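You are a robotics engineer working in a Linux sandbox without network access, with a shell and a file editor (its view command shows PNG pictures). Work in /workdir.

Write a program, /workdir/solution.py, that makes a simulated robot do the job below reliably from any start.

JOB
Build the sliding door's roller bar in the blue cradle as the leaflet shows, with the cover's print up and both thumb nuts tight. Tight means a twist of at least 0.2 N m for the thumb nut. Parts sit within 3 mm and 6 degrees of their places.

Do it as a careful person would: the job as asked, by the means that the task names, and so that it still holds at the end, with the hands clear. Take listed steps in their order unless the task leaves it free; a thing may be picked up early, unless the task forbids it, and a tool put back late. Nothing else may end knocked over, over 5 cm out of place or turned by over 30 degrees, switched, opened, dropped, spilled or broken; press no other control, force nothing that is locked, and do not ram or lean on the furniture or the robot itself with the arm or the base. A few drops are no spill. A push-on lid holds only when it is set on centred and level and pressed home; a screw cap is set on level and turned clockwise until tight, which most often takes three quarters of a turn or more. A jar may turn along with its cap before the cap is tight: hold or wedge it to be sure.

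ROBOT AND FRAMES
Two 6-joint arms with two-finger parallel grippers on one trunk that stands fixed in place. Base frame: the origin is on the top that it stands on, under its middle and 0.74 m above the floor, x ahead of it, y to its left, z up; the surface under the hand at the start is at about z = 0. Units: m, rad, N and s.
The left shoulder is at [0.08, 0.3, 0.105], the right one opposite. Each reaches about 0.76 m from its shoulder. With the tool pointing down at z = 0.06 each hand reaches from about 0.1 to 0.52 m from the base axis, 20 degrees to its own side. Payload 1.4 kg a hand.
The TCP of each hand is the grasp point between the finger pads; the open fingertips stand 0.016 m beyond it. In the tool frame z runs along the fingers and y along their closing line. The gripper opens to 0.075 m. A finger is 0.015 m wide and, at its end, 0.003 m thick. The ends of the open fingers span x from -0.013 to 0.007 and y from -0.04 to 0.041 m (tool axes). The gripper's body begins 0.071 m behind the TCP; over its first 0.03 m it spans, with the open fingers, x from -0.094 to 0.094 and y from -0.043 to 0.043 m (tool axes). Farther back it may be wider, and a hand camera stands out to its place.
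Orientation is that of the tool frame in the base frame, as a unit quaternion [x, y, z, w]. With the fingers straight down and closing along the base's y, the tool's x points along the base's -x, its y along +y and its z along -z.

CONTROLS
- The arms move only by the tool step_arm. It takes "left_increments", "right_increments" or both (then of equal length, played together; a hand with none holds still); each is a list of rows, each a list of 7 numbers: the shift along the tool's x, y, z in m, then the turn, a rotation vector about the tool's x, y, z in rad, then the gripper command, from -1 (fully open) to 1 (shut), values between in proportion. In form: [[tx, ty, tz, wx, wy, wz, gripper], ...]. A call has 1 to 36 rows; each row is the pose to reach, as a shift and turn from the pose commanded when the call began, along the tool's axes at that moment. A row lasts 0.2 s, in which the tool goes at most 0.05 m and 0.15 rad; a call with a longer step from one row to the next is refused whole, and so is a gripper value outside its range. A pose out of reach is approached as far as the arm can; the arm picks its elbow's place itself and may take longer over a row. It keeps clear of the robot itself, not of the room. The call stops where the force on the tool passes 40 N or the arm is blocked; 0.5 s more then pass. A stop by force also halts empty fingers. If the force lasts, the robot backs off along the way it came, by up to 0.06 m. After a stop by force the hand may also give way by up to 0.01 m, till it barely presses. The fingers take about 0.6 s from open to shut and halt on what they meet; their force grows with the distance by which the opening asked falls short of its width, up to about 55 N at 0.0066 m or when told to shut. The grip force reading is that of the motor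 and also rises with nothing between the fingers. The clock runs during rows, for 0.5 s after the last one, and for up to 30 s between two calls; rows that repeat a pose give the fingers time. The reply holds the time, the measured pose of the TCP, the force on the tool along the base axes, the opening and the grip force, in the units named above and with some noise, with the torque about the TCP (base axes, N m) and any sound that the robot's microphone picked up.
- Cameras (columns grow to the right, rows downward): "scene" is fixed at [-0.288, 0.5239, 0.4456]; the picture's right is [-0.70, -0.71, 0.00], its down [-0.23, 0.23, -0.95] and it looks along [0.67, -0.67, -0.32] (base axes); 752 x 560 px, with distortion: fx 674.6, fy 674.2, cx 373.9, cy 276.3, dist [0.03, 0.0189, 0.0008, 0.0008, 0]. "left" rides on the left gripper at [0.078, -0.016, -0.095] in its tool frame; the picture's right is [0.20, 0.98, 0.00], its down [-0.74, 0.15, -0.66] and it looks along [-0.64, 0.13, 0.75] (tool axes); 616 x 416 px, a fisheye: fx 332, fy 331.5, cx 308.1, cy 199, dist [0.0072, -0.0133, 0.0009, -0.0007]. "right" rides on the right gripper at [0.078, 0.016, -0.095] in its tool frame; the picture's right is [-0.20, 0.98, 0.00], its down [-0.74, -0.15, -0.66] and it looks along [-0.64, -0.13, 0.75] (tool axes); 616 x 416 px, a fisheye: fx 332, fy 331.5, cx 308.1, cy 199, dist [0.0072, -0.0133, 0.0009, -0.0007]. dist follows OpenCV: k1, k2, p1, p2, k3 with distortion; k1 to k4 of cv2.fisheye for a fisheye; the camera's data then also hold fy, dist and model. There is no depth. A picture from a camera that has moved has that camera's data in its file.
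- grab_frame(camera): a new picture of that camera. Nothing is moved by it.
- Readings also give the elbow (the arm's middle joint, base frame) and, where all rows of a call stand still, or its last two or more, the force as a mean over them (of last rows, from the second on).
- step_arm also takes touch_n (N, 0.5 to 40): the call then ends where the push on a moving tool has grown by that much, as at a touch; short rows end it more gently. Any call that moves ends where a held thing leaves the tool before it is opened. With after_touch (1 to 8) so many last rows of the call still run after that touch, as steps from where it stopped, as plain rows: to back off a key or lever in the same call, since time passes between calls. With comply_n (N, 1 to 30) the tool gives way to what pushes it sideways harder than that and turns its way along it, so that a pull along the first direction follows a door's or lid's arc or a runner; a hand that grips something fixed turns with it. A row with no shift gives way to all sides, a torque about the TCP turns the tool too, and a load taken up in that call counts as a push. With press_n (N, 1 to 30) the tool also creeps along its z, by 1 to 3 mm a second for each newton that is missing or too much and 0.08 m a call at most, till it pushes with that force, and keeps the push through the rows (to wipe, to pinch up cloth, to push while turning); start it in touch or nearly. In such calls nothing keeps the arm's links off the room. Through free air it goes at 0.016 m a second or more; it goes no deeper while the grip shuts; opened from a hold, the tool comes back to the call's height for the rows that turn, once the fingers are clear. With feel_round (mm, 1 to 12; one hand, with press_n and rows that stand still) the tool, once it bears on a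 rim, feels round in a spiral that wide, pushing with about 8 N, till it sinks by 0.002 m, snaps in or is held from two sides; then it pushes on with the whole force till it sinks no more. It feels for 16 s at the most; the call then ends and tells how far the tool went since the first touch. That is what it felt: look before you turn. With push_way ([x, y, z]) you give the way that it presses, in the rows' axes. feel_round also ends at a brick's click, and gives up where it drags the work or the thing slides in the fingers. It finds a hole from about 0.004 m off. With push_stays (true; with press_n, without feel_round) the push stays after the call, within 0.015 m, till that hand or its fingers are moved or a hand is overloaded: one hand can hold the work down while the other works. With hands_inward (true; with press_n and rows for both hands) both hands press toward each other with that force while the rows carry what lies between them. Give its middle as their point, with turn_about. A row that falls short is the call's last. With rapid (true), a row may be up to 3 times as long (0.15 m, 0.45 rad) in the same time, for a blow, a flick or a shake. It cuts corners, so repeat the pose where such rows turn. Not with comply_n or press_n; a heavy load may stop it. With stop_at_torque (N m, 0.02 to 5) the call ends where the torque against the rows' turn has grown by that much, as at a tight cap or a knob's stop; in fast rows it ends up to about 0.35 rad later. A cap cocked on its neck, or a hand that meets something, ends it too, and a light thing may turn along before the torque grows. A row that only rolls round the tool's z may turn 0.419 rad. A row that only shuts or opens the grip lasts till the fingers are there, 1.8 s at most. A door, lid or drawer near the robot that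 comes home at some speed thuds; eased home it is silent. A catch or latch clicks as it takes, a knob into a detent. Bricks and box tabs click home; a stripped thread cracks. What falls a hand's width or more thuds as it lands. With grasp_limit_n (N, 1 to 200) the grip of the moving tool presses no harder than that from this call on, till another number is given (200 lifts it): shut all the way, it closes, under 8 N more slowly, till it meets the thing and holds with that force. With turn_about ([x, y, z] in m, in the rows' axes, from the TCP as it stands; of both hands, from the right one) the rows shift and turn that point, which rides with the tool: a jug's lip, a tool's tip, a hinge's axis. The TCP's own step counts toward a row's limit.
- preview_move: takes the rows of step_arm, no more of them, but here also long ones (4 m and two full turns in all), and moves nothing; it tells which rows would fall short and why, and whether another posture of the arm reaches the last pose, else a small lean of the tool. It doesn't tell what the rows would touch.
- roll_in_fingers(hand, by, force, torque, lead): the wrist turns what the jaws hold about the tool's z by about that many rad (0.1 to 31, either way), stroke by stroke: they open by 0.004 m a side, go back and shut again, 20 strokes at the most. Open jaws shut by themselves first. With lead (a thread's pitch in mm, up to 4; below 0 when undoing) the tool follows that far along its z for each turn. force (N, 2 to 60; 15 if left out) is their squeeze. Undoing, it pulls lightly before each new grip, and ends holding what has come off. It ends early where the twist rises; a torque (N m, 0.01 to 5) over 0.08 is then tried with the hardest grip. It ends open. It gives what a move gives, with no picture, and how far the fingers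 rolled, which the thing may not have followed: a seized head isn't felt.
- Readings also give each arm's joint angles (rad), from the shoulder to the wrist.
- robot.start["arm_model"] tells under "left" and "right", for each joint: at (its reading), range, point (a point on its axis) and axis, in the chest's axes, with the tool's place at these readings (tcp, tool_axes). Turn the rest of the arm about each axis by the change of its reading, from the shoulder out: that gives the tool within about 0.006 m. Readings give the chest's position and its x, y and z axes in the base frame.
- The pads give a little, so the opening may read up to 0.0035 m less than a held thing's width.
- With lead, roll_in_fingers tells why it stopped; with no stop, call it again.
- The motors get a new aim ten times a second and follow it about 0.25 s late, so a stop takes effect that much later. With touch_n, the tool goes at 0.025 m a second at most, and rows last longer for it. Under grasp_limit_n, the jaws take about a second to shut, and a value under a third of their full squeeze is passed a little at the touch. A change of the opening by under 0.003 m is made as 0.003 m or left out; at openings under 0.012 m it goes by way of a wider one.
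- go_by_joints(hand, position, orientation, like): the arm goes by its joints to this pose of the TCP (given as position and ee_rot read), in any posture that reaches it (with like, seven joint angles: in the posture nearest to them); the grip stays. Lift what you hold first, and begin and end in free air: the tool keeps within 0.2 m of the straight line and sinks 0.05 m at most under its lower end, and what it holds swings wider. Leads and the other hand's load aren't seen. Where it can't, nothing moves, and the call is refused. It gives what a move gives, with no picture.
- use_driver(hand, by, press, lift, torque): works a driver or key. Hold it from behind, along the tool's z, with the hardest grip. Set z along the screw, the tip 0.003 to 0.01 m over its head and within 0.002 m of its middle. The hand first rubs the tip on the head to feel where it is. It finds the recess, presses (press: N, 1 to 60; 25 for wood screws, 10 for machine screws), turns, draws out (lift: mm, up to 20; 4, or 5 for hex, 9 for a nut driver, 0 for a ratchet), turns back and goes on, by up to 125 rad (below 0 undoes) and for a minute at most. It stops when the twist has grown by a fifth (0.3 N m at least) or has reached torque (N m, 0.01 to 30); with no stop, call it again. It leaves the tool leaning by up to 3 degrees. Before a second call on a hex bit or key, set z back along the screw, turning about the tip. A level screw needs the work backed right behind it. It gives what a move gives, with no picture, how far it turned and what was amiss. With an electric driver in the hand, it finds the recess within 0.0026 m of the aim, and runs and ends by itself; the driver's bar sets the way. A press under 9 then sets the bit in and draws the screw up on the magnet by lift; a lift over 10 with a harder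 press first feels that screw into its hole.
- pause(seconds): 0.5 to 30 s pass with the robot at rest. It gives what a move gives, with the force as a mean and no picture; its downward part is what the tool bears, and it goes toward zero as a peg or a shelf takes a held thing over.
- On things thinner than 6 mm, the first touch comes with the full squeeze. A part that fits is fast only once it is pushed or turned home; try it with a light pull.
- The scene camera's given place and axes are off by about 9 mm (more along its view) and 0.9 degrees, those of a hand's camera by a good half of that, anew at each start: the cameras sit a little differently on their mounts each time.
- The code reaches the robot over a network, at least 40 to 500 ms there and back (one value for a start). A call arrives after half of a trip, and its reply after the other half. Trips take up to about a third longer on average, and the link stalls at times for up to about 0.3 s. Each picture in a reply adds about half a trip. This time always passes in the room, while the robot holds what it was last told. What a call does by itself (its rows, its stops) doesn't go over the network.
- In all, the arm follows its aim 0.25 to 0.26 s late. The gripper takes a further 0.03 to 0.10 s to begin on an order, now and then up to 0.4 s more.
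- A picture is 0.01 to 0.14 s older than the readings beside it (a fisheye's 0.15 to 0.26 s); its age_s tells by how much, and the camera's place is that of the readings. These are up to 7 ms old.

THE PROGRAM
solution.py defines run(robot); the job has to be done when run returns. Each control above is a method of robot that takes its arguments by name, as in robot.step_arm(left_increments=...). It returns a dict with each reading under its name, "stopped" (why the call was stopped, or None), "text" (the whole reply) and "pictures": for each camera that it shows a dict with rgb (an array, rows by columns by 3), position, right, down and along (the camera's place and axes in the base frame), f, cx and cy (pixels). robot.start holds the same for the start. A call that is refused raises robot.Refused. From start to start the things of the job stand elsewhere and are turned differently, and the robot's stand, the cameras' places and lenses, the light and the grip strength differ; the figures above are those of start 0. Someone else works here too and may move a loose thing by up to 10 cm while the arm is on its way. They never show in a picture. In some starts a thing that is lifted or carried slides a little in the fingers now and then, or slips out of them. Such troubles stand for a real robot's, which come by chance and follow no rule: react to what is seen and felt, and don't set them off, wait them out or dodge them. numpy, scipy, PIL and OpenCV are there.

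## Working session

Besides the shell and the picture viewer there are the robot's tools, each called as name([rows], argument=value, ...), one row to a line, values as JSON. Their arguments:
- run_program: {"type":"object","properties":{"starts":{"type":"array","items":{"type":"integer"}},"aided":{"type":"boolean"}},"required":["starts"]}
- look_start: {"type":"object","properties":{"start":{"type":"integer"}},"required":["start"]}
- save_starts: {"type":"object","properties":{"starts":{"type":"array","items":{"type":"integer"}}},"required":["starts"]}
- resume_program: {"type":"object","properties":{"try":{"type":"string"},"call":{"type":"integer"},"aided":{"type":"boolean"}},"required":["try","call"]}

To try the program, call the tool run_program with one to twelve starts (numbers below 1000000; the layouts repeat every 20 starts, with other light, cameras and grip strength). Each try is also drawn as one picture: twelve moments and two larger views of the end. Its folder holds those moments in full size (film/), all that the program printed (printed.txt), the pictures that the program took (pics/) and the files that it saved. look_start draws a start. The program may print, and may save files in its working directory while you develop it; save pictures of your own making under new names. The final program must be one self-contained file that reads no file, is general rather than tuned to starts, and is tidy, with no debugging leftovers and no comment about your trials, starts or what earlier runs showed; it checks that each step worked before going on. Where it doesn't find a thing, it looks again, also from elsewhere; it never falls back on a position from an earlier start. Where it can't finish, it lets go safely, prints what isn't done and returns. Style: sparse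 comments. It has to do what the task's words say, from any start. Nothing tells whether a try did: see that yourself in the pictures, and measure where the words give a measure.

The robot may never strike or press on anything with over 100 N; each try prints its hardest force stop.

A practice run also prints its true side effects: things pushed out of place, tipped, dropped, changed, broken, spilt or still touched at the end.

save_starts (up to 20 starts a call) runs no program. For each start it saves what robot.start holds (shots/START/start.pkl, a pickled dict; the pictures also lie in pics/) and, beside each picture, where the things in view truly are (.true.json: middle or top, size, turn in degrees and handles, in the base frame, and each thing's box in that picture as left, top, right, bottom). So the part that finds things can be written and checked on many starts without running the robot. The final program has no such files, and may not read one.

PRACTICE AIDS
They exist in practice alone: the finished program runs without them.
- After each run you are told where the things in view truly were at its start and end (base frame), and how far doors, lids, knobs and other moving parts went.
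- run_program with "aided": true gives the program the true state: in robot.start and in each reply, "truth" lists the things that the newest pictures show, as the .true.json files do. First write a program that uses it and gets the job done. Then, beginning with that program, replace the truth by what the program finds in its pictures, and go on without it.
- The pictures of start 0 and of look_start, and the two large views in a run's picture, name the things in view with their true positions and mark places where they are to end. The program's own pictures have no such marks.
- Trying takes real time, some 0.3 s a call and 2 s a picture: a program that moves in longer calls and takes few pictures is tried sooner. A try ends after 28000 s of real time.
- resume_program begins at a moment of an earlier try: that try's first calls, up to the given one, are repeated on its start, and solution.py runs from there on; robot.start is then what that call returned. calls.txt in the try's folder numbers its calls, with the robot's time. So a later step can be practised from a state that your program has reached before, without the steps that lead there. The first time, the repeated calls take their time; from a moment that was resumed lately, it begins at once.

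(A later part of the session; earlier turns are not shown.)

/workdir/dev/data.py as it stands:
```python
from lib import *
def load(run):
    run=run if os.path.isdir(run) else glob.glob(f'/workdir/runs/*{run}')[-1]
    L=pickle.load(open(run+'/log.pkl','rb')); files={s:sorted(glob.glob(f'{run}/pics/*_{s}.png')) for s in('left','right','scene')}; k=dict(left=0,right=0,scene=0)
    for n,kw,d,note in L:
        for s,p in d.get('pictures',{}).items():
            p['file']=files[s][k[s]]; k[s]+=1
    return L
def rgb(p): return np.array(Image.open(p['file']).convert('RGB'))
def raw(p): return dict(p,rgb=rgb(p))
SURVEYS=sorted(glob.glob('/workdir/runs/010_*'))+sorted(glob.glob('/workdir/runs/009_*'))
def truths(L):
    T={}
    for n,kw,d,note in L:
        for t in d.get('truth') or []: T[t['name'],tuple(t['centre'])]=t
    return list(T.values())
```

```bash
cd /workdir && cut -c1-260 runs/011_start18/log.txt
```

```text
[0 #0] survey 
  [71 #36] search fn arr
    -> (cradle[ 333 -148    0]) 
  [71 #36] search fn arr 14
    -> True 
  -> None 
[71 #36] fit plate@[0 0]
  plan plate@[0 0] -> (6.33 plate[197  84   1] R 3 T[197  83  24] None) pitch 10 width 4
  travel L [-0.87, -0.26, 1.99, 1.41, 1.57, 0.0] -> True 
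  arrive R T[197  83  59] afar=True -> True miss [-2.1  1.   1.6  0.1 -0.1 -0.2]
  look R -> {bush:0.892 bush:0.694 spacer:1 buffer:1 buffer:1 cradle:0.955 plate:0.878} #39 jump [ 2.7  0.3  1.  -0.2  0.5  0.2]
  plan plate@[0 0] -> (5.31 plate[197  84   1] R 2 T[197  85  23] None) pitch 0 width 4
  [89 #39] grasp R plate[197  84   1] 2 T[197  85  23]
    arrive R T[197  85  23] 0.018 -> True miss [ 0.5 -0.5 -0.3 -0.2 -0.1  0.2]
    -> plate(held) width 3.3
  [98 #42] insert R plate@[0 0]
    arrive R T[ 333 -149   66] afar=True -> True miss [-1.7 -3.5 -5.5  0.9 -1.  -0.2]
    look R -> {nut:0.906 bush:0.406 guide:0.983 wheel:0.983 wheel:0.967 cradle:1 plate:1 cover:0.977} #45 jump [-0.5  1.4 -0.2  0.   0.1  0. ] slid [-0.2  0.1  0.3 -0.3 -0.2  0.3]
    arrive R T[ 334 -149   53] -> True miss [-1.5 -0.7 -3.1  0.3 -0.6  0.2]
    look R -> {nut:0.906 bush:0.515 guide:1 wheel:1 wheel:0.967 cradle:0.981 plate:0.977 cover:0.974} #47 jump [-0.4  0.6 -0.3 -0.1 -0.1  0. ] slid [-0.1  0.   0.  -0.  -0.   0. ]
    hover [ 1.4 -1.   4.2 -0.1 -0.7 -0.2]
    arrive R T[ 334 -149   53] -> True miss [ 0.2 -1.6  0.4 -0.3 -0.2  0.3]
    look R -> {nut:0.938 bush:0.455 guide:1 wheel:0.983 wheel:0.951 cradle:1 plate:1 cover:0.975} #49 jump [ 0.2 -0.4  0.2  0.1  0.  -0.1] slid [ 0.   0.  -0.1 -0.   0.   0. ]
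    hover [ 1.4 -0.1  7.3  0.2 -0.1 -0.2]
    arrive R T[ 334 -149   53] -> True miss [ 0.8  0.5  0.9 -0.1 -0.2 -0.5]
    look R -> {nut:0.906 bush:0.469 guide:1 wheel:0.967 wheel:0.967 cradle:1 plate:0.955 cover:0.974} #51 jump [-0.1  0.1  0.2  0.   0.   0.1] slid [ 0.  0. -0. -0. -0.  0.]
    hover [-0.4  0.9  7.7  0.1 -0.1  0.4]
    arrive R T[ 334 -149   53] -> True miss [ 0.1 -0.6 -1.7  0.4 -0.3  0.2]
    look R -> {nut:0.938 bush:0.455 guide:1 wheel:0.95 wheel:0.967 cradle:1 plate:0.977 cover:0.974} #53 jump [ 0.1  0.1 -0.1 -0.   0.  -0. ] slid [ 0.  0. -0. -0. -0. -0.]
    hover [ 0.5  0.1  5.4 -0.3 -0.3 -0.1]
    #54 step_arm {'touch_n': 12} F [2.0, 0.0, 6.2] w 0.0033 | right joints allow a turn about the tool's z of: [0.175, -4.014]
    down [-0.1  0.9  0.3  0.1  0.2  0.2] None
    look R -> {nut:0.906 bush:0.545 guide:1 wheel:0.917 wheel:0.967 cradle:1 plate:0.909 cover:0.972} #55 jump [ 0.4 -0.4  0.   0.1  0.  -0.1] slid [-0.  0.  0. -0.  0.  0.]
    looked [-0.5  0.4  0.3  0.1  0.2  0.3]
    look R -> {nut:1 bush:0.375 guide:1 wheel:0.983 wheel:1 wheel:0.929 cradle:0.98 plate:1 cover:0.978} #59 jump [-0.1  0.2 -0.1 -0.  -0.1  0. ]
    released [-0.4  0.4  0.1  0.4  0.5  0.1] 1
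    -> True 
  -> True 
[131 #59] fit bush@[-105  -10]
  plan bush@[-105  -10] -> (1.59 bush[274 -92   0] R 3 T[273 -92  21] None) pitch 10 width 14
  arrive R T[273 -92  56] afar=True -> True miss [-0.3  4.4  3.8 -1.5 -0.4  0.1]
  look R -> {bush:0.974 bush:0.921 nut:0.955 bush:0.676 spacer:1 buffer:0.0667 wheel:0.932 cradle:0.975 plate:0.889 cover:0.968 buffer:0.939} #61 jump [ 0.2  0.1  0.3 -0.1  0.   0.1] new ['buffer[300 131   0]'] gone ['buffer[281 140   0]']
  plan bush@[-105  -10] -> (1.4 bush[274 -92   0] R 3 T[273 -92  21] None) pitch 10 width 14
  [139 #61] grasp R bush[274 -92   0] 3 T[273 -92  21]
    arrive R T[273 -92  21] 0.018 -> True miss [-0.8  1.3  0.7 -1.1  0.4  0.2]
    arrive R T[273 -92  21] 0.018 -> True miss [-0.1  0.7  1.4 -0.3  0.  -0.2]
    arrive R T[273 -92  21] 0.018 -> True miss [-1.1  1.4  0.2  0.1  0.  -0.1]
    -> bush(held) width 12.6
  [152 #66] insert R bush@[-105  -10]
    arrive R T[321 -45  86] afar=True -> True miss [ 0.4 -0.2 -0.4  0.  -0.2  0.3]
    look R -> {bush:0.944 bush:0.824 guide:1 spacer:1 buffer:1 cradle:0.966 plate:0.712 buffer:0.977 nut:1} #68 jump [ 0.7 -0.1 -0.1  0.1  0.2 -0. ] slid [-0.7 -0.  -0.1  0.1 -0.5 -0. ]
    arrive R T[321 -45  73] -> True miss [-0.2 -0.4  1.2 -0.1 -0.1 -0.3]
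    look R -> {bush:1 bush:0.812 guide:1 spacer:1 buffer:1 cradle:0.949 plate:0.705 buffer:1} #70 jump [-0.2 -0.1  0.1  0.  -0.1  0.1] slid [-0.1  0.   0.1  0.  -0.1 -0. ]
    hover [ 0.1 -0.2 25.1  0.1 -0.3  0.1]
    #71 step_arm {'touch_n': 12} F [0.4, -0.1, 3.9] w 0.0126 | right joints allow a turn about the tool's z of: [2.443, -1.745]
    down [-0.7  0.1 -0.   0.1  0.4 -0.2] None
    look R -> {bush:0.947 bush:0.7 guide:1 spacer:1 cradle:0.969 plate:0.937 buffer:1} #72 jump [-0.2  0.1 -0.2  0.  -0.  -0. ] slid [-0.   0.   0.  -0.  -0.1  0. ]
    looked [-0.5  0.2  0.2  0.1  0.2 -0.2]
    look R -> {bush:0.947 bush:0.946 nut:1 bush:0.7 guide:1 buffer:1 cradle:0.938 plate:0.78 buffer:0.966} #76 jump [ 0.3  1.   0.3 -0.   0.1 -0.3]
    released [-0.5  0.1  0.2  0.8 -0.4 -0.2] 0.7
    -> True 
  -> True 
[173 #76] fit bush@[-45 -10]
  plan bush@[-45 -10] -> (1.45 bush[294  90   0] R 3 T[294  89  21] None) pitch 10 width 14
  arrive R T[294  89  56] afar=True -> True miss [ 0.  -0.5 -3.3 -0.1  0.4  0.3]
  look R -> {bush:0 bush:0.5 spacer:1 bush:1 buffer:1 cradle:0.842 plate:1 buffer:0.976} #78 jump [ 0.1 -0.6  0.6  0.   0.   0.1] gone ['bush[295  90   0]']
  plan bush@[-45 -10] -> (4.31 bush[388 123   0] R 5 T[386 121  21] None) pitch 25 width 14
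  arrive R T[386 121  56] afar=True -> True miss [-0.4 -0.3  3.  -0.   0.1 -0. ]
  look R -> {bush:0.667 spacer:0.882 spacer:1 bush:0.838 buffer:1} #80 jump [-0.1 -0.   0.1 -0.  -0.  -0.1]
  plan bush@[-45 -10] -> (4.29 bush[389 123   0] R 5 T[386 120  21] None) pitch 25 width 14
  [183 #80] grasp R bush[389 123   0] 5 T[386 120  21]
    arrive R T[386 120  21] 0.018 -> True miss [-0.3  0.3 -0.7 -0.2 -0.1 -0.1]
    -> bush(held) width 12.9
  [190 #83] insert R bush@[-45 -10]
    arrive R T[ 321 -106   86] afar=True -> True miss [ 0.1 -1.6 -2.7  0.1  0.5  0.3]
    look R -> {bush:0.684 bush:0.839 guide:1 cradle:1 plate:0.904 cover:1 buffer:1 bush:0.333 bush:0.974} #85 jump [-0.1  0.1  0.1 -0.  -0.   0. ] slid [-0.3 -0.  -0.4  0.   0.  -0. ] new ['bush[ 409 -230    0]', 'bush[200  60   0]'] gone ['nut[ 405 -234    0]
    arrive R T[ 320 -106   72] -> True miss [-1.5  0.  -2.1  0.   0.4 -0.1]
    look R -> {bush:0.789 bush:0.906 guide:1 cradle:0.974 plate:0.932 cover:1 buffer:0.979 bush:0.238 bush:0.974} #87 jump [-0.1 -0.3 -0.1  0.  -0.   0.1] slid [ 0.  -0.  -0.1  0.  -0.2 -0. ]
    hover [-1.3 -0.3 22.  -0.1 -0.  -0. ]
    arrive R T[ 321 -105   72] -> True miss [ 1.1  0.4  1.3  0.3 -0.1 -0.1]
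    look R -> {bush:0.789 bush:0.812 guide:1 cradle:1 plate:0.93 cover:1 buffer:0.979 bush:0.5 bush:1} #89 jump [ 0.  0. -0. -0.  0. -0.] slid [ 0.  -0.  -0.1  0.  -0.1 -0. ]
    hover [ 1.2  0.3 25.3 -0.1 -0.4 -0. ]
    arrive R T[ 321 -105   72] -> True miss [ 1.3 -0.9 -0.4 -0.1 -0.1  0.2]
    look R -> {bush:0.789 bush:0.839 guide:1 cradle:0.816 plate:0.93 cover:1 buffer:0.979 bush:0.6 bush:1} #91 jump [-0.   0.2  0.  -0.   0.  -0.1] slid [-0.  -0.  -0.  -0.  -0.1  0. ]
    hover [ 1.2 -0.7 23.6  0.3 -0.  -0.1]
    arrive R T[ 321 -105   72] -> True miss [-1.2  1.2  0.3 -0.2  0.1 -0.1]
    look R -> {bush:0.789 bush:0.875 guide:1 cradle:0.974 plate:0.905 cover:1 buffer:1 bush:0.5 bush:1} #93 jump [ 0.  -0.2  0.   0.1  0.  -0. ] slid [ 0. -0. -0.  0. -0. -0.]
    hover [-1.1  1.  24.3  0.   0.1  0.2]
    #94 step_arm {'touch_n': 12} F [-0.4, -0.1, 5.1] w 0.0129 | right joints allow a turn about the tool's z of: [2.443, -1.92]
    down [ 0.4 -0.3  0.1 -0.2 -0.   0.1] None
    look R -> {bush:0.615 bush:0.8 guide:1 spacer:1 cradle:0.913 plate:0.879 cover:1 buffer:0.979 bush:0.316 bush:1} #95 jump [-0.1  0.4 -0.  -0.1 -0.  -0. ] slid [ 0.  0. -0.  0. -0. -0.] gone ['spacer[336 131   0]', 'spacer[432 261   0]']
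    looked [ 0.2  0.   0.2 -0.1 -0.1  0.2]
    look R -> {bush:0.667 bush:0.935 guide:1 cradle:0.921 plate:0.883 cover:1 buffer:0.979 bush:0.667 bush:1} #99 jump [ 0.4  0.4  0.1 -0.   0.1 -0.1] new ['spacer[336 131   0]']
    released [ 0.3 -0.   0.1  0.8 -0.1  0.2] 0.667
    -> True 
  -> True 
[222 #99] fit bush@[ 45 -10]
  plan bush@[ 45 -10] -> (1.42 bush[ 410 -231    0] R 2 T[ 410 -231   20] None) pitch 0 width 14
  arrive R T[ 410 -231   55] afar=True -> True miss [ 0.8  0.   2.7  0.  -1.  -0.3]
  look R -> {bush:0.52 guide:1 cradle:1 plate:1 cover:0.99 nut:0.812} #101 jump [ 0.2 -0.6  0.2 -0.   0.1  0.1] new ['nut[ 406 -235    0]'] gone ['bush[ 410 -231    0]']
  plan bush@[ 45 -10] -> (1.53 bush[200  60   0] R 2 T[200  60  20] None) pitch 0 width 14
  arrive R T[200  60  55] afar=True -> True miss [ 1.3  0.9  2.8 -0.  -0.3  0.2]
  look R -> {bush:0.879 buffer:1 cradle:0.953 plate:0.981 buffer:1 bush:0.667} #103 jump [ 0.3  0.2 -0.4  0.1  0.  -0.1]
  plan bush@[ 45 -10] -> (1.41 bush[200  59   0] R 2 T[200  60  20] None) pitch 0 width 14
  [236 #103] grasp R bush[200  59   0] 2 T[200  60  20]
    arrive R T[200  60  20] 0.018 -> True miss [ 0.4  0.4 -0.3 -0.  -0.1 -0. ]
    -> bush(held) width 12.2
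  [243 #106] insert R bush@[ 45 -10]
    arrive R T[ 326 -193   84] afar=True -> True miss [-0.6 -0.1 -1.9  0.   0.2 -0.1]
    look R -> {bush:0.69 bush:0.867 guide:1 wheel:0 cradle:0.949 plate:0.688 cover:0.972 bush:0.8 nut:1} #108 jump [-0.2  0.2  0.3 -0.   0.   0.1] slid [-0.4 -0.  -0.2  0.1 -0.  -0. ]
    arrive R T[ 326 -193   71] -> True miss [ 0.  -0.8  0.3  0.1  0.   0.1]
    look R -> {bush:0.724 bush:0.833 guide:1 wheel:0 cradle:1 plate:0.819 cover:0.972 bush:0.857} #110 jump [-0.1  0.2  0.2 -0.  -0.  -0.1] slid [-0.   0.   0.   0.1 -0.1 -0. ]
    hover [ 0.6 -0.1 24.2  0.1 -0.2 -0.1]
    #111 step_arm {'touch_n': 12} F [1.4, 0.1, 4.6] w 0.0122 | right joints allow a turn about the tool's z of: [1.745, -2.443]
    down [-1.1 -0.8 -0.3 -0.3 -0.1  0.4] None
    look R -> {bush:0.759 bush:0.786 wheel:0 cradle:0.686 plate:0.907 cover:0.941 bush:0.625} #112 jump [-0.5 -0.3 -0.2  0.  -0.1  0.2] slid [ 0.   0.  -0.  -0.  -0.1 -0. ]
    looked [-0.5 -0.5 -0.1 -0.1 -0.2  0.2]
    look R -> {bush:0.828 bush:0.867 wheel:0 cradle:1 plate:0.676 cover:0.973 bush:0.552 nut:0.938} #116 jump [-0.1 -0.2  0.3  0.1 -0.  -0. ]
    released [-0.3 -0.5  0.  -0.3 -0.4  0.2] 0.552
    -> True 
  -> True 
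[268 #116] fit bush@[105 -10]
  plan bush@[105 -10] -> (3.81 bush[276 234   0] L 3 T[275 235  21] T[150 -50   0]) pitch 10 width 14
  travel R [-0.87, -0.26, 1.99, 1.41, 1.57, -0.0] -> True 
  arrive L T[275 235  56] afar=True -> True miss [-0.2 -1.  -2.2 -0.   0.5  0.2]
  look L -> {bush:0.6 cradle:0.903 plate:0.913 buffer:0.979 spacer:1} #119 jump [ 1.4  0.3 -0.1 -0.   0.1 -0. ]
  plan bush@[105 -10] -> (3.74 bush[276 234   0] L 3 T[275 235  21] T[150 -50   0]) pitch 10 width 14
  [280 #119] grasp L bush[276 234   0] 3 T[275 235  21]
    arrive L T[275 235  21] 0.018 -> True miss [ 0.3 -0.   0.7 -0.1  0.  -0. ]
    -> bush(held) width 12.6
  [287 #122] set_down L T[150 -50   0]
    arrive L T[150 -49  41] afar=True -> True miss [ 1.7 -0.1  2.4  0.3 -0.5 -0.4]
    look L -> {bush:0.95 bush:0.857 wheel:0.462 bush:0.611 cradle:0.93 plate:0.816} #124 jump [-0.6 -0.5 -0.1  0.1 -0.1 -0. ] slid [-0.2 -0.1  0.2  0.   0.  -0. ]
    arrive L T[150 -49  22] -> True miss [-1.2 -0.4  0.2 -0.2  0.1  0.2]
    look L -> {bush:1 bush:0.952 wheel:0.97 wheel:0.921 bush:0.559 cradle:0.917 plate:0.824} #129 jump [ 0.5  0.2  1.1 -0.   0.2  0.1] new ['bush[ 378 -139    0]']
    -> None 
  plan bush@[105 -10] -> (10.3 bush[150 -49  -1] L 8 T[148 -43  19] None) pitch 41 width 14
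  arrive L T[148 -43  54] afar=True -> True miss [ 0.   2.1 -1.5 -0.3  0.3  0. ]
  look L -> {bush:0.941 bush:0.944 wheel:0.935 wheel:0.859 bush:0.816 cradle:0.968 plate:0.813 cover:0.837 bush:1} #131 jump [-0.8  0.2  1.1 -0.1 -0.2 -0.2]
  plan bush@[105 -10] -> (4.49 bush[150 -49   0] L 3 T[150 -48  21] T[275  75   0]) pitch 10 width 14
  arrive L T[150 -48  56] afar=True -> True miss [ 0.6 -1.6  1.1  0.5 -0.4 -0.1]
  look L -> {bush:0.95 bush:0.909 wheel:0.935 wheel:0.935 bush:0.657 cradle:0.915 plate:0.862} #133 jump [ 0.5  0.4 -0.2 -0.1  0.2  0.2]
  plan bush@[105 -10] -> (10.3 bush[150 -49   0] L 8 T[149 -42  20] None) pitch 41 width 14
  arrive L T[149 -42  55] afar=True -> True miss [-0.6  0.9 -1.9 -0.2  0.3  0.2]
  look L -> {bush:1 bush:0.889 wheel:0.9 wheel:0.931 bush:0.868 cradle:0.921 plate:0.844 cover:0.653 bush:1} #135 jump [-0.3 -0.1  0.3  0.  -0.1 -0.2]
  plan bush@[105 -10] -> (4.33 bush[150 -49   0] L 3 T[150 -48  21] T[250  75   0]) pitch 10 width 14
  arrive L T[150 -48  56] afar=True -> True miss [ 0.8 -0.7  1.4  0.4 -0.5 -0.3]
  look L -> {bush:1 bush:0.905 wheel:1 wheel:0.984 bush:0.686 cradle:0.9 plate:0.839} #137 jump [ 0.4  0.   0.1 -0.1  0.1  0.3]
  plan bush@[105 -10] -> (4.23 bush[150 -48   0] L 3 T[150 -47  21] T[250  75   0]) pitch 10 width 14
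  [331 #137] grasp L bush[150 -48   0] 3 T[150 -47  21]
    arrive L T[150 -47  21] 0.018 -> True miss [-0.2 -0.2  1.3 -0.4 -0.1 -0. ]
    -> bush(held) width 12.6
  [339 #140] set_down L T[250  75   0]
    arrive L T[249  76  42] afar=True -> True miss [-0.1  0.2 -1.8  0.1  0.3  0.3]
    look L -> {wheel:0.948 wheel:1 bush:0.778 cradle:0.946 buffer:1 spacer:1} #142 jump [ 0.4 -0.2 -0.   0.1  0.1 -0. ] slid [ 0.3  0.1 -0.  -0.2  0.1  0. ]
    arrive L T[249  76  22] -> True miss [-1.  -0.1  0.6  0.1 -0.1 -0.3]
    look L -> {wheel:0.972 wheel:0.97 bush:0.771 cradle:0.904 plate:1 buffer:1 spacer:1} #147 jump [ 0.3 -0.5 -0.1  0.1  0.1  0.1]
    -> None 
  plan bush@[105 -10] -> (3.72 bush[249  75   0] L 3 T[248  76  21] T[100 -50   0]) pitch 10 width 14
  arrive L T[248  76  56] afar=True -> True miss [ 0.3 -0.5  0.4 -0.1 -0.1  0. ]
  look L -> {bush:1 wheel:0.986 wheel:0.985 bush:0.686 cradle:0.875 plate:0.88 buffer:0.979 spacer:1} #149 jump [-0.1  0.7 -0.1 -0.1 -0.  -0.1]
  plan bush@[105 -10] -> (3.72 bush[249  75   0] L 3 T[248  76  21] T[100 -50   0]) pitch 10 width 14
  [357 #149] grasp L bush[249  75   0] 3 T[248  76  21]
    arrive L T[248  76  21] 0.018 -> True miss [ 0.2 -0.2 -0.5  0.2  0.3  0.1]
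    -> bush(held) width 12.6
  [365 #152] set_down L T[100 -50   0]
    arrive L T[100 -49  40] afar=True -> True miss [ 0.1  0.4  1.1  0.  -0.1 -0.1]
    look L -> {wheel:1 wheel:0.969 bush:0.688 cradle:1 plate:0.898 cover:0.943 bush:1} #154 jump [-0.5  0.7  0.1 -0.1 -0.1 -0. ] slid [-0.3 -0.  -0.1 -0.   0.4  0. ] new ['bush[ 390 -265    0]']
    arrive L T[100 -49  20] -> True miss [ 0.   0.2  0.7 -0.2 -0.2  0.1]
    look L -> {wheel:0.971 wheel:0.969 bush:0.714 cradle:0.982 plate:0.869 cover:0.968 bush:1} #159 jump [0.1 0.  0.1 0.1 0.  0. ] new ['bush[ 382 -257    0]'] gone ['bush[ 390 -265    0]']
    -> None 
  plan bush@[105 -10] -> (3.81 bush[100 -49   1] L 3 T[100 -48  21] T[250   0   0]) pitch 10 width 14
  arrive L T[100 -48  56] afar=True -> True miss [-0.2 -1.1  0.4 -0.1 -0.1  0.3]
  look L -> {bush:1 wheel:0.974 wheel:0.976 bush:0.743 cradle:1 plate:0.819 cover:0.909 bush:0.9} #161 jump [ 0.2  0.1 -0.1 -0.   0.  -0. ]
  plan bush@[105 -10] -> (3.84 bush[100 -49   0] L 3 T[100 -48  21] T[250 -25   0]) pitch 10 width 14
  [384 #161] grasp L bush[100 -49   0] 3 T[100 -48  21]
    arrive L T[100 -48  21] 0.018 -> True miss [-0.4  1.1 -1.   0.1  0.4 -0.2]
    arrive L T[100 -48  21] 0.018 -> True miss [-0.2 -0.4  0.2 -0.1 -0.3  0. ]
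    -> bush(held) width 12.6
  [396 #165] set_down L T[250 -25   0]
    arrive L T[250 -24  41] afar=True -> True miss [-0.9  0.3 -0.3 -0.2  0.1  0.1]
    look L -> {bush:0.889 bush:0.769 guide:1 wheel:0.971 wheel:0.952 bush:0.882 cradle:0.972 plate:0.931} #167 jump [ 0.1 -0.3 -0.1 -0.   0.  -0.1] slid [-0.1 -0.  -0.   0.  -0.4 -0. ]
    arrive L T[250 -24  21] -> True miss [ 0.8 -0.3  1.1  0.1 -0.2 -0. ]
    look L -> {bush:0.947 wheel:0.955 wheel:0.952 bush:0.714 cradle:0.826 plate:0.912 buffer:0.75 bush:0.444} #172 jump [ 0.3  0.3 -0.3 -0.   0.  -0.1]
    -> None 
  plan bush@[105 -10] -> (5.36 bush[251 -25   1] L 3 T[250 -24  22] T[100 -75   0]) pitch 10 width 14
  arrive L T[250 -24  57] afar=True -> True miss [ 0.1 -0.2  0.6  0.2 -0.2 -0.2]
  look L -> {bush:0.947 wheel:0.962 wheel:0.952 bush:0.686 cradle:0.87 plate:0.938 buffer:0.9 bush:0.333} #174 jump [-0.1 -0.2  0.1  0.  -0.   0.1]
  plan bush@[105 -10] -> (9.08 bush[250 -25   1] L 3 T[250 -24  22] T[100 -50   0]) pitch 10 width 14
  [414 #174] grasp L bush[250 -25   1] 3 T[250 -24  22]
    arrive L T[250 -24  22] 0.018 -> True miss [-0.8  0.1 -0.7 -0.3  0.3  0. ]
    -> bush(held) width 12.6
  [422 #177] set_down L T[100 -50   0]
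    arrive L T[100 -48  40] afar=True -> True miss [-0.2  0.1 -0.7  0.1 -0.   0.2]
    look L -> {wheel:0.971 wheel:0.953 bush:0.688 cradle:1 plate:0.92 cover:0.943 bush:1} #179 jump [-0.2  0.6  0.1 -0.  -0.1 -0.1] slid [-0.2 -0.1  0.2 -0.   0.3  0. ]
    arrive L T[101 -48  20] -> True miss [ 0.2 -0.6  0.9 -0.1 -0.   0.2]
    look L -> {wheel:0.971 wheel:0.984 bush:0.771 cradle:1 plate:0.885 cover:0.957 bush:1} #184 jump [-0.  -0.4  0.1  0.1  0.   0.2]
    -> None 
  plan bush@[105 -10] -> (3.77 bush[100 -50   1] L 3 T[101 -49  22] T[250 -50   0]) pitch 10 width 14
  arrive L T[101 -49  57] afar=True -> True miss [ 1.   0.6  0.2 -0.   0.1 -0.2]
  look L -> {bush:1 wheel:0.973 wheel:1 bush:0.829 cradle:1 plate:0.843 cover:0.906 bush:1} #186 jump [ 0.   0.1 -0.1  0.  -0.  -0.1]
  -> False 
```

View /workdir/runs/011_start18/film.png

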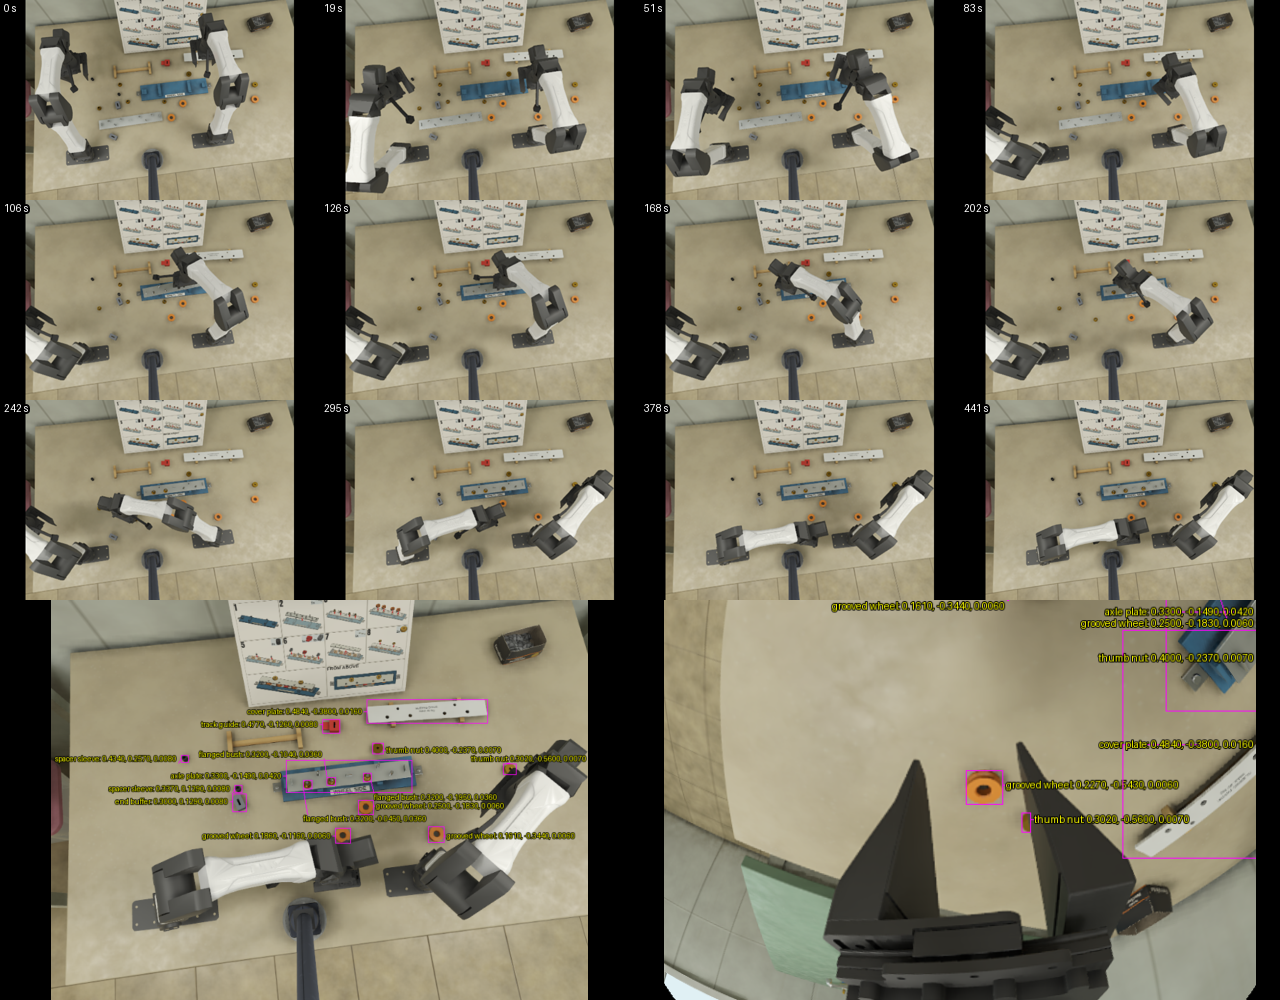

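```bash
cd /workdir && sed -e 's/look \(.\) -> {[^}]*}/look \1/' runs/011_start10/log.txt | cut -c1-200 | grep -v "^ *arrive.*-> True" ; echo; sed -e 's/look \(.\) -> {[^}]*}/look \1/' runs/011_start3/log.txt | cut -c1-200| grep -v "^ *arrive.*-> True"
```

```text
[0 #0] survey 
  [77 #36] search fn arr
    -> (cradle[336 153   0]) 
  [77 #36] search fn arr 14
    travel L [-0.52, -0.21, 1.96, 1.44, 1.57, -0.0] -> True 
    look L #38 jump [-0.3  0.2  0.3 -0.   0.1  0.1]
    travel L [0.17, -0.21, 1.96, 1.44, 1.57, -0.0] -> True 
    look L #40 jump [-0.6  0.   0.1 -0.  -0.1 -0.1]
    travel R [-0.87, -0.26, 1.99, 1.41, 1.57, 0.0] -> True 
    travel L [1.22, 0.2, 1.26, 1.29, 1.57, -0.0] -> True 
    look L #43 jump [ 0.5  0.3 -0.4 -0.2  0.   0. ]
    travel L [1.22, 0.43, 1.14, 1.08, 1.57, -0.0] -> True 
    look L #45 jump [ 0.5 -1.4  0.6  0.1  0.1 -0. ]
    travel L [-0.87, -0.2, 1.73, 1.35, 1.57, -0.0] -> True 
    look L #47 jump [0.2 0.2 1.  0.1 0.3 0. ]
    travel L [-0.87, 0.2, 1.26, 1.29, 1.57, -0.0] -> True 
    look L #49 jump [-0.3 -0.9  0.   0.2 -0.  -0. ]
    travel L [-0.87, -0.26, 1.99, 1.41, 1.57, -0.0] -> True 
    travel R [0.87, 0.2, 1.26, 1.29, 1.57, 0.0] -> True 
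    look R #52 jump [ 0.2 -1.1  0.7  0.2  0.1 -0. ]
    travel R [1.22, 0.2, 1.26, 1.29, 1.57, 0.0] -> True 
    look R #54 jump [ 0.1  0.5  0.3 -0.1  0.1 -0.2]
    travel L [-0.87, -0.21, 1.96, 1.44, 1.57, -0.0] -> True 
    look L #56 jump [-0.3  0.5 -0.2 -0.1 -0.1  0. ]
    travel R [0.87, -0.21, 1.96, 1.44, 1.57, 0.0] -> True 
    look R #58 jump [-0.3  0.1 -0.1 -0.  -0.1  0.2] new ['nut[109  15   0]']
    travel L [-0.52, 0.43, 1.14, 1.08, 1.57, -0.0] -> True 
    look L #60 jump [-0.1 -0.7 -0.   0.1 -0.  -0. ]
    travel L [-0.87, -0.26, 1.99, 1.41, 1.57, -0.0] -> True 
    travel R [0.87, -0.2, 1.73, 1.35, 1.57, 0.0] -> True 
    look R #63 jump [ 0.3 -0.6 -0.1  0.1  0.1  0.1]
    travel L [-1.22, -0.21, 1.96, 1.44, 1.57, -0.0] -> True 
    look L #65 jump [ 0.1  0.5 -0.  -0.2  0.  -0.1]
    travel L [-0.87, 0.43, 1.14, 1.08, 1.57, -0.0] -> True 
    look L #67 jump [ 0.1 -0.7 -0.   0.1  0.   0. ]
    -> False 
  -> None 
[156 #67] fit plate@[0 0]
  plan plate@[0 0] -> (5.27 plate[352 541  11] L 9 T[351 540  33] None) pitch 0 width 4
  travel R [-0.87, -0.26, 1.99, 1.41, 1.57, 0.0] -> True 
  look L #70 jump [ 0.1  0.2 -0.4  0.1  0.   0.1]
  plan plate@[0 0] -> (5.21 plate[352 542  11] L 9 T[352 541  33] None) pitch 0 width 4
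  [167 #70] grasp L plate[352 542  11] 9 T[352 541  33]
    -> plate(held) width 3.5
  [175 #73] insert L plate@[0 0]
    look L #76 jump [-0.3  1.1 -0.  -0.1 -0.   0. ] slid [-0.  -0.   0.2  0.2 -0.2  0.1]
    look L #78 jump [ 0.   0.3 -0.2  0.1 -0.   0.1] slid [ 0.1  0.   0.1 -0.1  0.1  0. ]
    hover [-2.  -1.5  4.1 -0.3  0.4  0. ]
    look L #80 jump [-0.1 -0.2 -0.1  0.1 -0.  -0. ] slid [ 0.1  0.   0.1 -0.   0.1 -0. ]
    hover [0.  0.3 6.6 0.  0.2 0. ]
    #81 step_arm {'touch_n': 12} F [-0.9, 0.1, 2.6] w 0.0035 | left joints allow a turn about the tool's z of: [4.189, 0.0]
    down [-0.5  0.5 -0.4  0.4 -0.1  0. ] None
    look L #82 jump [ 0.5  0.5 -0.  -0.1  0.1  0.1] slid [ 0.1  0.  -0.   0.   0.  -0. ]
    looked [ 0.1 -0.1 -0.3  0.4 -0.2 -0.1]
    look L #86 jump [-0.6 -0.2 -0.1  0.  -0.1 -0.1]
    released [ 0.  -0.2 -0.2  0.5  0.1  0.1] 0.986
    -> True 
  -> True 
[201 #86] fit bush@[-105  -10]
  plan bush@[-105  -10] -> (1.05 bush[265 396   0] L 2 T[265 396  20] None) pitch 0 width 14
  look L #89 jump [ 0.6 -0.2  0.6  0.1  0.2  0.1]
  plan bush@[-105  -10] -> (0.81 bush[264 395   0] L 2 T[265 396  20] None) pitch 0 width 14
  [211 #89] grasp L bush[264 395   0] 2 T[265 396  20]
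    -> bush(held) width 13.2
  [219 #92] insert L bush@[-105  -10]
    look L #94 jump [-0.3  0.  -0.2  0.  -0.1  0. ] slid [-0.2 -0.   0.1  0.   0.3 -0. ]
    look L #96 jump [ 0.1  0.3  0.2 -0.   0.  -0.1] slid [-0.1 -0.  -0.   0.1 -0.1 -0. ]
    hover [ 0.4 -0.7 23.6  0.  -0.1 -0.3]
    look L #98 jump [-0.  -0.2 -0.   0.  -0.   0.1] slid [-0.  -0.  -0.   0.  -0.1 -0. ]
    hover [ 0.2 -0.7 24.8 -0.  -0.4  0. ]
    look L #100 jump [ 0.1 -0.   0.1 -0.   0.   0.1] slid [-0.   0.  -0.   0.  -0.1 -0. ]
    hover [-0.5  1.1 23.5  0.  -0.   0.2]
    look L #102 jump [-0.1 -0.  -0.1  0.  -0.  -0. ] slid [-0. -0. -0.  0. -0. -0.]
    hover [ 0.7  0.2 23.7  0.1  0.1  0. ]
    #103 step_arm {'touch_n': 12} F [1.5, -0.2, 3.7] w 0.013 | left joints allow a turn about the tool's z of: [2.269, -1.92]
    down [-0.3  0.1 -0.7  0.  -0.1 -0.1] None
    look L #104 jump [-0.1 -0.2 -0.1 -0.  -0.   0. ] slid [-0. -0.  0. -0. -0. -0.]
    looked [-0.1  0.  -0.6  0.  -0.1 -0.1]
    look L #108 jump [ 0.1  0.2  0.5 -0.1  0.1 -0.1]
    released [-0.8 -0.2 -0.9  0.6  0.3 -0.1] 0.471
    -> True 
  -> True 
[251 #108] fit bush@[-45 -10]
  plan bush@[-45 -10] -> (0.893 bush[173 123   0] L 2 T[174 123  20] None) pitch 0 width 14
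  look L #110 jump [-0.2  0.5  0.4 -0.  -0.1 -0.2]
  plan bush@[-45 -10] -> (0.852 bush[173 123   0] L 2 T[173 123  20] None) pitch 0 width 14
  [257 #110] grasp L bush[173 123   0] 2 T[173 123  20]
    -> bush(held) width 13.2
  [265 #113] insert L bush@[-45 -10]
    look L #115 jump [ 0.1 -0.5 -0.2 -0.   0.   0.3] slid [-0.1  0.  -0.1  0.  -0.4 -0. ]
    look L #117 jump [ 0.2  0.3 -0.2  0.1 -0.  -0.2] slid [-0.1  0.  -0.  -0.  -0.3 -0. ]
    hover [-0.2 -0.1 24.2 -0.5 -0.4 -0.1]
    #118 step_arm {'touch_n': 12} F [1.1, -0.7, 4.9] w 0.0132 | left joints allow a turn about the tool's z of: [1.92, -2.269]
    down [-0.6 -0.1  0.3  0.1  0.1  0.1] None
    look L #119 jump [ 0.1  0.4  0.1 -0.   0.   0.1] slid [-0.  -0.  -0.   0.  -0.2 -0. ]
    looked [-0.4 -0.   0.2 -0.1 -0.  -0. ]
    look L #123 jump [-0.8 -0.2  0.4  0.  -0.1 -0. ]
    released [-0.4  0.4  0.1 -0.4  0.3  0. ] 0.714
    -> True 
  -> True 
[285 #123] fit bush@[ 45 -10]
  plan bush@[ 45 -10] -> (1.01 bush[169 182   0] L 2 T[170 181  20] None) pitch 0 width 14
  look L #125 jump [ 0.6  0.1  0.2  0.   0.2 -0.2] new ['bush[373 266   0]']
  plan bush@[ 45 -10] -> (0.966 bush[169 182   0] L 2 T[169 182  20] None) pitch 0 width 14
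  [291 #125] grasp L bush[169 182   0] 2 T[169 182  20]
    #126 step_arm {} F [0.1, 0.1, 2.0] w 0.0231 | left hand out of reach, approached as far as the arm can: row 8 (row 8: the arm would meet the robot's body; short by 0.004 m and 0.0 rad) / left join
    -> bush(held) width 12.3
  [305 #130] insert L bush@[ 45 -10]
    look L #133 jump [ 0.1  0.3 -0.8 -0.  -0.1  0.1] slid [-0.5  0.  -0.2 -0.   0.7 -0. ] new ['bush[338 279   0]']
    look L #135 jump [ 0.   0.2  0.1 -0.   0.  -0. ] slid [-0.  0. -0.  0.  0. -0.]
    hover [-0.5 -0.3 17.2  0.1 -0.1 -0.1]
    #136 step_arm {'touch_n': 12} F [1.7, -1.1, 6.8] w 0.0123 | left joints allow a turn about the tool's z of: [2.269, -1.92]
    down [ 0.4 -0.2 -0.5 -0.1 -0.1 -0.3] None
    look L #137 jump [ 0.4 -0.2  0.1  0.   0.1  0.1] slid [-0.  0.  0.  0. -0.  0.]
    looked [-0.1 -0.1 -0.6 -0.  -0.1 -0.4]
    look L #141 jump [-0.5 -0.3  0.1  0.  -0.1 -0. ]
    released [-0.3 -0.2 -0.6 -0.6  0.5 -0.4] 0.619
    -> True 
  -> True 
[329 #141] fit bush@[105 -10]
  plan bush@[105 -10] -> (5.52 bush[155 285   0] L 1 T[155 287  21] None) pitch -10 width 14
  #142 step_arm {} F [2.8, 0.3, 2.1] w 0.0444 | left hand out of reach, approached as far as the arm can: row 20 (row 20: the arm would meet the robot's body; short by 0.007 m and 0.07 rad) / left joi
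  look L #143 jump [-0.6  0.7 -0.7 -0.2  0.1 -1.5] new ['bush[353 261   0]']
  plan bush@[105 -10] -> (7.2 bush[153 285   0] L 0 T[153 281  21] None) pitch -20 width 14
  #145 step_arm {} F [-0.1, 0.7, 1.2] w 0.0444 | left hand out of reach, approached as far as the arm can: row 8 (row 8: the arm would meet the robot's body; short by 0.004 m and 0.105 rad) / left joi
  #146 step_arm {} F [-0.2, 0.9, 0.7] w 0.0444 | left hand out of reach, approached as far as the arm can: row 1 (row 1: the arm would meet the robot's body; short by 0.005 m and 0.122 rad) / left joi
  look L #147 jump [ 1.  -1.7  0.7 -0.2 -0.1  0.1] new ['bush[354 334   0]', 'bush[151 309   0]', 'guide[253 294   0]', 'spacer[185 432   0]'] gone ['guide[245 248   0]', 'spacer[215 398   0]', 'bush[
  plan bush@[105 -10] -> (7.43 bush[354 334   0] L 2 T[354 335  20] None) pitch 0 width 14
  look L #150 jump [ 0.9 -0.2 -0.1  0.1  0.1  0.3] new ['spacer[214 397   0]'] gone ['bush[354 334   0]', 'bush[151 309   0]', 'guide[253 294   0]', 'spacer[185 432   0]']
  plan bush@[105 -10] -> (inf bush[372 266   0] L 0 T[376 266  21] None) pitch -20 width 14
  -> False 

[0 #0] survey 
  [74 #36] search fn arr
    -> (cradle[ 339 -151    0]) 
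  [74 #36] search fn arr 14
    travel R [-0.17, -0.21, 1.96, 1.44, 1.57, -0.0] -> True 
    look R #38 jump [ 0.4  0.5  0.2 -0.2  0.   0. ]
    travel R [-0.52, -0.21, 1.96, 1.44, 1.57, -0.0] -> True 
    look R #40 jump [-0.1 -0.2  0.2 -0.1  0.   0.2]
    travel R [-0.87, -0.26, 1.99, 1.41, 1.57, -0.0] -> True 
    travel L [0.87, -0.2, 1.73, 1.35, 1.57, 0.0] -> True 
    look L #43 jump [ 0.2  0.3  0.2 -0.1  0.1 -0. ]
    travel R [-0.87, -0.2, 1.73, 1.35, 1.57, -0.0] -> True 
    look R #45 jump [ 0.7  0.6 -0.2 -0.1  0.1 -0.2]
    travel L [0.87, -0.21, 1.96, 1.44, 1.57, 0.0] -> True 
    look L #47 jump [-0.3 -0.4  0.1  0.1 -0.1  0.1]
    travel R [-0.17, 0.2, 1.26, 1.29, 1.57, -0.0] -> True 
    look R #49 jump [-0.4 -0.3  0.6  0.1 -0.   0.1]
    travel R [-0.87, 0.2, 1.26, 1.29, 1.57, -0.0] -> True 
    look R #51 jump [ 0.4  0.3  0.  -0.   0.1 -0. ]
    travel L [0.52, -0.2, 1.73, 1.35, 1.57, 0.0] -> True 
    look L #53 jump [-0.1  0.4 -0.1 -0.1  0.  -0.1]
    travel R [-0.87, -0.26, 1.99, 1.41, 1.57, -0.0] -> True 
    travel L [1.22, 0.43, 1.15, 1.07, 1.57, 0.0] -> True 
    look L #56 jump [ 1.  -1.   1.6 -0.1  0.3 -0. ]
    travel R [-0.52, -0.2, 1.73, 1.35, 1.57, -0.0] -> True 
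    look R #58 jump [-0.2 -0.2 -0.   0.1 -0.1  0.1]
    travel R [-0.87, -0.26, 1.99, 1.41, 1.57, -0.0] -> True 
    travel L [1.22, 0.2, 1.26, 1.29, 1.57, 0.0] -> True 
    look L #61 jump [ 0.1 -0.8  0.7  0.1  0.1  0.1]
    travel R [-0.87, 0.43, 1.15, 1.07, 1.57, -0.0] -> True 
    look R #63 jump [-0.1 -0.1 -0.   0.  -0.  -0.1]
    travel L [-0.17, -0.21, 1.96, 1.44, 1.57, 0.0] -> True 
    look L #65 jump [ 0.2  0.1 -0.3  0.1 -0.  -0.1]
    travel L [-0.87, -0.26, 1.99, 1.41, 1.57, 0.0] -> True 
    travel R [1.22, 0.43, 1.15, 1.07, 1.57, -0.0] -> True 
    look R #69 jump [ 0.5 -0.8  0.3  0.2  0.1 -0. ]
    -> False 
  -> None 
[150 #69] fit plate@[0 0]
  plan plate@[0 0] -> (8.11 plate[410 211  12] L 5 T[406 210  35] None) pitch 25 width 4
  travel R [-0.87, -0.26, 1.99, 1.41, 1.57, -0.0] -> True 
  look L #72 jump [-0.2  0.1 -0.3  0.  -0.1  0.1]
  plan plate@[0 0] -> (7.96 plate[409 212  12] L 5 T[406 210  35] None) pitch 25 width 4
  [166 #72] grasp L plate[409 212  12] 5 T[406 210  35]
    -> plate(held) width 3.5
  [174 #75] insert L plate@[0 0]
    look L #78 jump [ 0.5 -0.3  0.8 -0.1  0.2  0.1] slid [-0.1  0.2 -0.7 -0.6 -1.1  0.3]
    look L #80 jump [ 0.2  0.5 -0.  -0.  -0.  -0.1] slid [ 0.  -0.   0.1  0.   0.  -0. ]
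    hover [-0.3 -0.5  4.2  0.3  0.4 -0. ]
    #81 step_arm {'touch_n': 12} F [3.9, -5.8, 3.1] w 0.0035 | left joints allow a turn about the tool's z of: [1.396, -2.618]
    down [ 0.   0.6  1.1  0.2 -0.3 -0. ] None
    #82 step_arm {'press_n': 20} F [0.1, -1.4, 12.0] w 0.0035 | left joints allow a turn about the tool's z of: [1.396, -2.618]
    pressed [ 1.6  0.5 -0.7  1.8 -2.7 -0. ]
    look L #83 jump [-0.5 -0.4 -1.6  0.1 -0.1 -0. ] slid [-0.  -0.   0.   0.1 -0.  -0. ]
    looked [ 1.3 -0.   1.   1.6 -2.7 -0.1]
    look L #88 jump [ 0.3  0.1  0.4 -0.   0.  -0. ]
    released [ 1.1 -0.3  1.   1.5 -2.9 -0.1] 0.46
    -> True 
  -> True 
[201 #88] fit bush@[-105  -10]
  plan bush@[-105  -10] -> (1.47 bush[256 168   0] L 3 T[255 169  21] None) pitch 10 width 14
  look L #90 jump [ 0.7 -0.4  0.2  0.1  0.2 -0.1] new ['bush[365  91   0]']
  plan bush@[-105  -10] -> (1.39 bush[255 168   0] L 3 T[254 169  21] None) pitch 10 width 14
  [209 #90] grasp L bush[255 168   0] 3 T[254 169  21]
    -> bush(held) width 12.5
  [217 #93] insert L bush@[-105  -10]
    look L #95 jump [ 0.   0.4 -0.6 -0.1 -0.  -0.1] slid [-0.4 -0.   0.1 -0.1 -0.4  0. ]
    look L #97 jump [-0.1 -0.3  0.   0.  -0.   0.1] slid [-0.   0.   0.1 -0.1  0.1  0. ]
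    hover [ 2.  -0.3 24.9 -0.  -0.2  0.1]
    look L #99 jump [ 0.   0.1  0.  -0.   0.  -0. ] slid [-0.   0.   0.1 -0.1  0.1  0. ]
    hover [ 0.2 -0.4 23.4  0.2  0.2 -0.1]
    #100 step_arm {'touch_n': 12} F [2.3, -0.9, 5.8] w 0.0125 | left joints allow a turn about the tool's z of: [1.92, -2.269]
    down [-0.3 -0.2  4.8 -0.  -0.1  0. ] None
    #101 step_arm {'press_n': 20} F [0.9, 0.0, 18.2] w 0.0125 | left joints allow a turn about the tool's z of: [1.92, -2.269]
    pressed [ 0.3 -0.8  3.6 -0.7 -1.8 -0.1]
    look L #102 jump [ 0.2  0.5 -0.3 -0.   0.   0. ] slid [-0.   0.   0.  -0.1  0.   0. ]
    looked [ 0.3 -0.3  3.8 -0.6 -1.9 -0.1]
    look L #107 jump [ 0.1 -0.4  0.2  0.   0.   0.1]
    released [-0.  -0.2  4.  -0.8 -1.2 -0.1] 0.556
    -> False 
  plan bush@[-105  -10] -> (inf bush[ 402 -188    0] L 0 T[ 406 -188   21] None) pitch -20 width 14
  -> False 
```

```bash
cd /workdir && cat dev/lib.py dev/build.py && sed -n 1,60p dev/t4.py && python3 - <<'E'
import pickle
L=pickle.load(open('runs/011_start18/log.pkl','rb'))
for i in (39,45):
    n,kw,d=L[i]; print(i,n,kw,d.keys()); print(d['truth'][:2])
n,kw,d=L[44]; print(n,d.keys(),len(d.get('truth') or []))
E
ls runs/011_start18 runs/011_start18/pics | head -30
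```

```text
import glob,pickle,os,sys,time,json
from PIL import Image
for _f in sorted(glob.glob('/workdir/src/[a-z]_*.py')): exec(compile(open(_f).read(),_f,'exec'))
np.set_printoptions(precision=2,suppress=True,linewidth=200)
U=np.r_[[1e3]*3,[1/DEG]*3]
def tile(ims,cols,out='/tmp/m.png'):
    h=max(i.shape[0] for i in ims); w=max(i.shape[1] for i in ims)
    o=np.zeros((h*((len(ims)+cols-1)//cols),w*cols,3),np.uint8)
    for k,i in enumerate(ims): o[(k//cols)*h:(k//cols)*h+i.shape[0],(k%cols)*w:(k%cols)*w+i.shape[1]]=i
    Image.fromarray(o).save(out)
"""build.py [extra files...] -> solution.py  (src/*.py + extras)"""
import sys,glob,os
os.chdir('/workdir')
extra=[a for a in sys.argv[1:] if not a.startswith('-')]
only=[a[1:] for a in sys.argv[1:] if a.startswith('-')]
files=[f for f in sorted(glob.glob('src/[a-z]_*.py')) if not only or os.path.basename(f)[0] in only[0]]
open('solution.py','w').write(''.join(open(f).read() for f in files+extra))
from data import *
def views_of(L,arms):
    V=[]
    for n,kw,d,note in L[1:]:
        if n=='step_arm':
            for a in arms: a.read(d)
            if d['stopped']: break
        if n=='grab_frame':
            a=[a for a in arms if a.side==kw['camera']][0]; a.aim=note[a.side]; v=View(raw(d['pictures'][a.side]),a); v.pose=a.hand()@a.mount(); v.heading=a.aim[0]*a.chain.axes[0,2]*a.inward/DEG; V.append(v)
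    return V
def overlay(W,v,things=None,scale=1):
    im=cv2.resize(np.ascontiguousarray(v.rgb),None,fx=scale,fy=scale,interpolation=cv2.INTER_CUBIC); pose=v.pose
    B=v.gripper()+[(t.shape,inv(v.arm.mount() if t.holder else pose)@t.pose) for t in W.things if t.holder in(None,v.arm)]
    for sh,T in B:
        i,o=W.visible_edges(v,sh,T,B)
        for (u,w),oo in zip(v.project(apply(T,sh.points[i])),o):
            if oo or sh not in(PALM,*FINGERS.values()): cv2.circle(im,(int(((u+.5)*scale-.5)*16),int(((w+.5)*scale-.5)*16)),6*scale,(0,255,0) if oo else (255,0,255),-1,cv2.LINE_AA,4)
    return im[::-1,::-1]
if __name__=='__main__':
  ims=[]
  for run in SURVEYS:
    L=load(run); arms=[Arm(L[0][2],s) for s in('left','right')]; W=Estimate(arms); V=[v for v in views_of(L,arms) if v.heading>0]
    for v in V: v.classify()
    for a in arms:
        t=time.time(); f=W.fit_mount([v for v in V if v.arm is a]); print(run[-7:],a.side[0],np.array(list(f.values())),a.errors[MOUNT]*U,np.sqrt(np.diag(W.cov))[a.at[MOUNT]]*U,round(time.time()-t,2))
39 grab_frame {'camera': 'right'} dict_keys(['stopped', 'text', 'taken', 'truth', 'pictures'])
[{'name': 'axle plate', 'centre': [0.198, 0.084, 0.018], 'size': [0.31, 0.046, 0.036], 'yaw': 91.0, 'tilt': 0, 'foot_top_z': [0.0, 0.036]}, {'name': 'flanged bush', 'centre': [0.389, 0.121, 0.008], 'size': [0.019, 0.019, 0.015], 'yaw': 108.0, 'tilt': 0, 'foot_top_z': [0.0, 0.015]}]
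45 grab_frame {'camera': 'right'} dict_keys(['stopped', 'text', 'taken', 'truth', 'pictures'])
[{'name': 'axle plate', 'centre': [0.329, -0.154, 0.056], 'size': [0.31, 0.046, 0.036], 'yaw': -90.0, 'tilt': 2, 'foot_top_z': [0.034, 0.079]}, {'name': 'flanged bush', 'centre': [0.389, 0.121, 0.008], 'size': [0.019, 0.019, 0.015], 'yaw': 108.0, 'tilt': 0, 'foot_top_z': [0.0, 0.015]}]
step_arm dict_keys(['stopped', 'text', 'time', 'left_position', 'left_ee_rot', 'left_wrist_force', 'left_mean force', 'left_ft_torque', 'left_grip_width', 'left_gripper_force', 'left_joint angles', 'left_elbow', 'right_position', 'right_ee_rot', 'right_wrist_force', 'right_mean force', 'right_ft_torque', 'right_grip_width', 'right_gripper_force', 'right_joint angles', 'right_elbow', "right joints allow a turn about the tool's z of", 'chest position', 'chest axes', 'truth', 'pictures']) 16
runs/011_start18:
calls.txt
film
film.png
log.pkl
log.txt
pics
printed.txt
snaps.pkl
solution.py

runs/011_start18/pics:
000_left.json
000_left.png
000_right.json
000_right.png
000_scene.json
000_scene.png
008_left.json
008_left.png
010_left.json
010_left.png
013_left.json
013_left.png
015_left.json
015_left.png
018_left.json
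018_left.png
020_left.json
020_left.png
```

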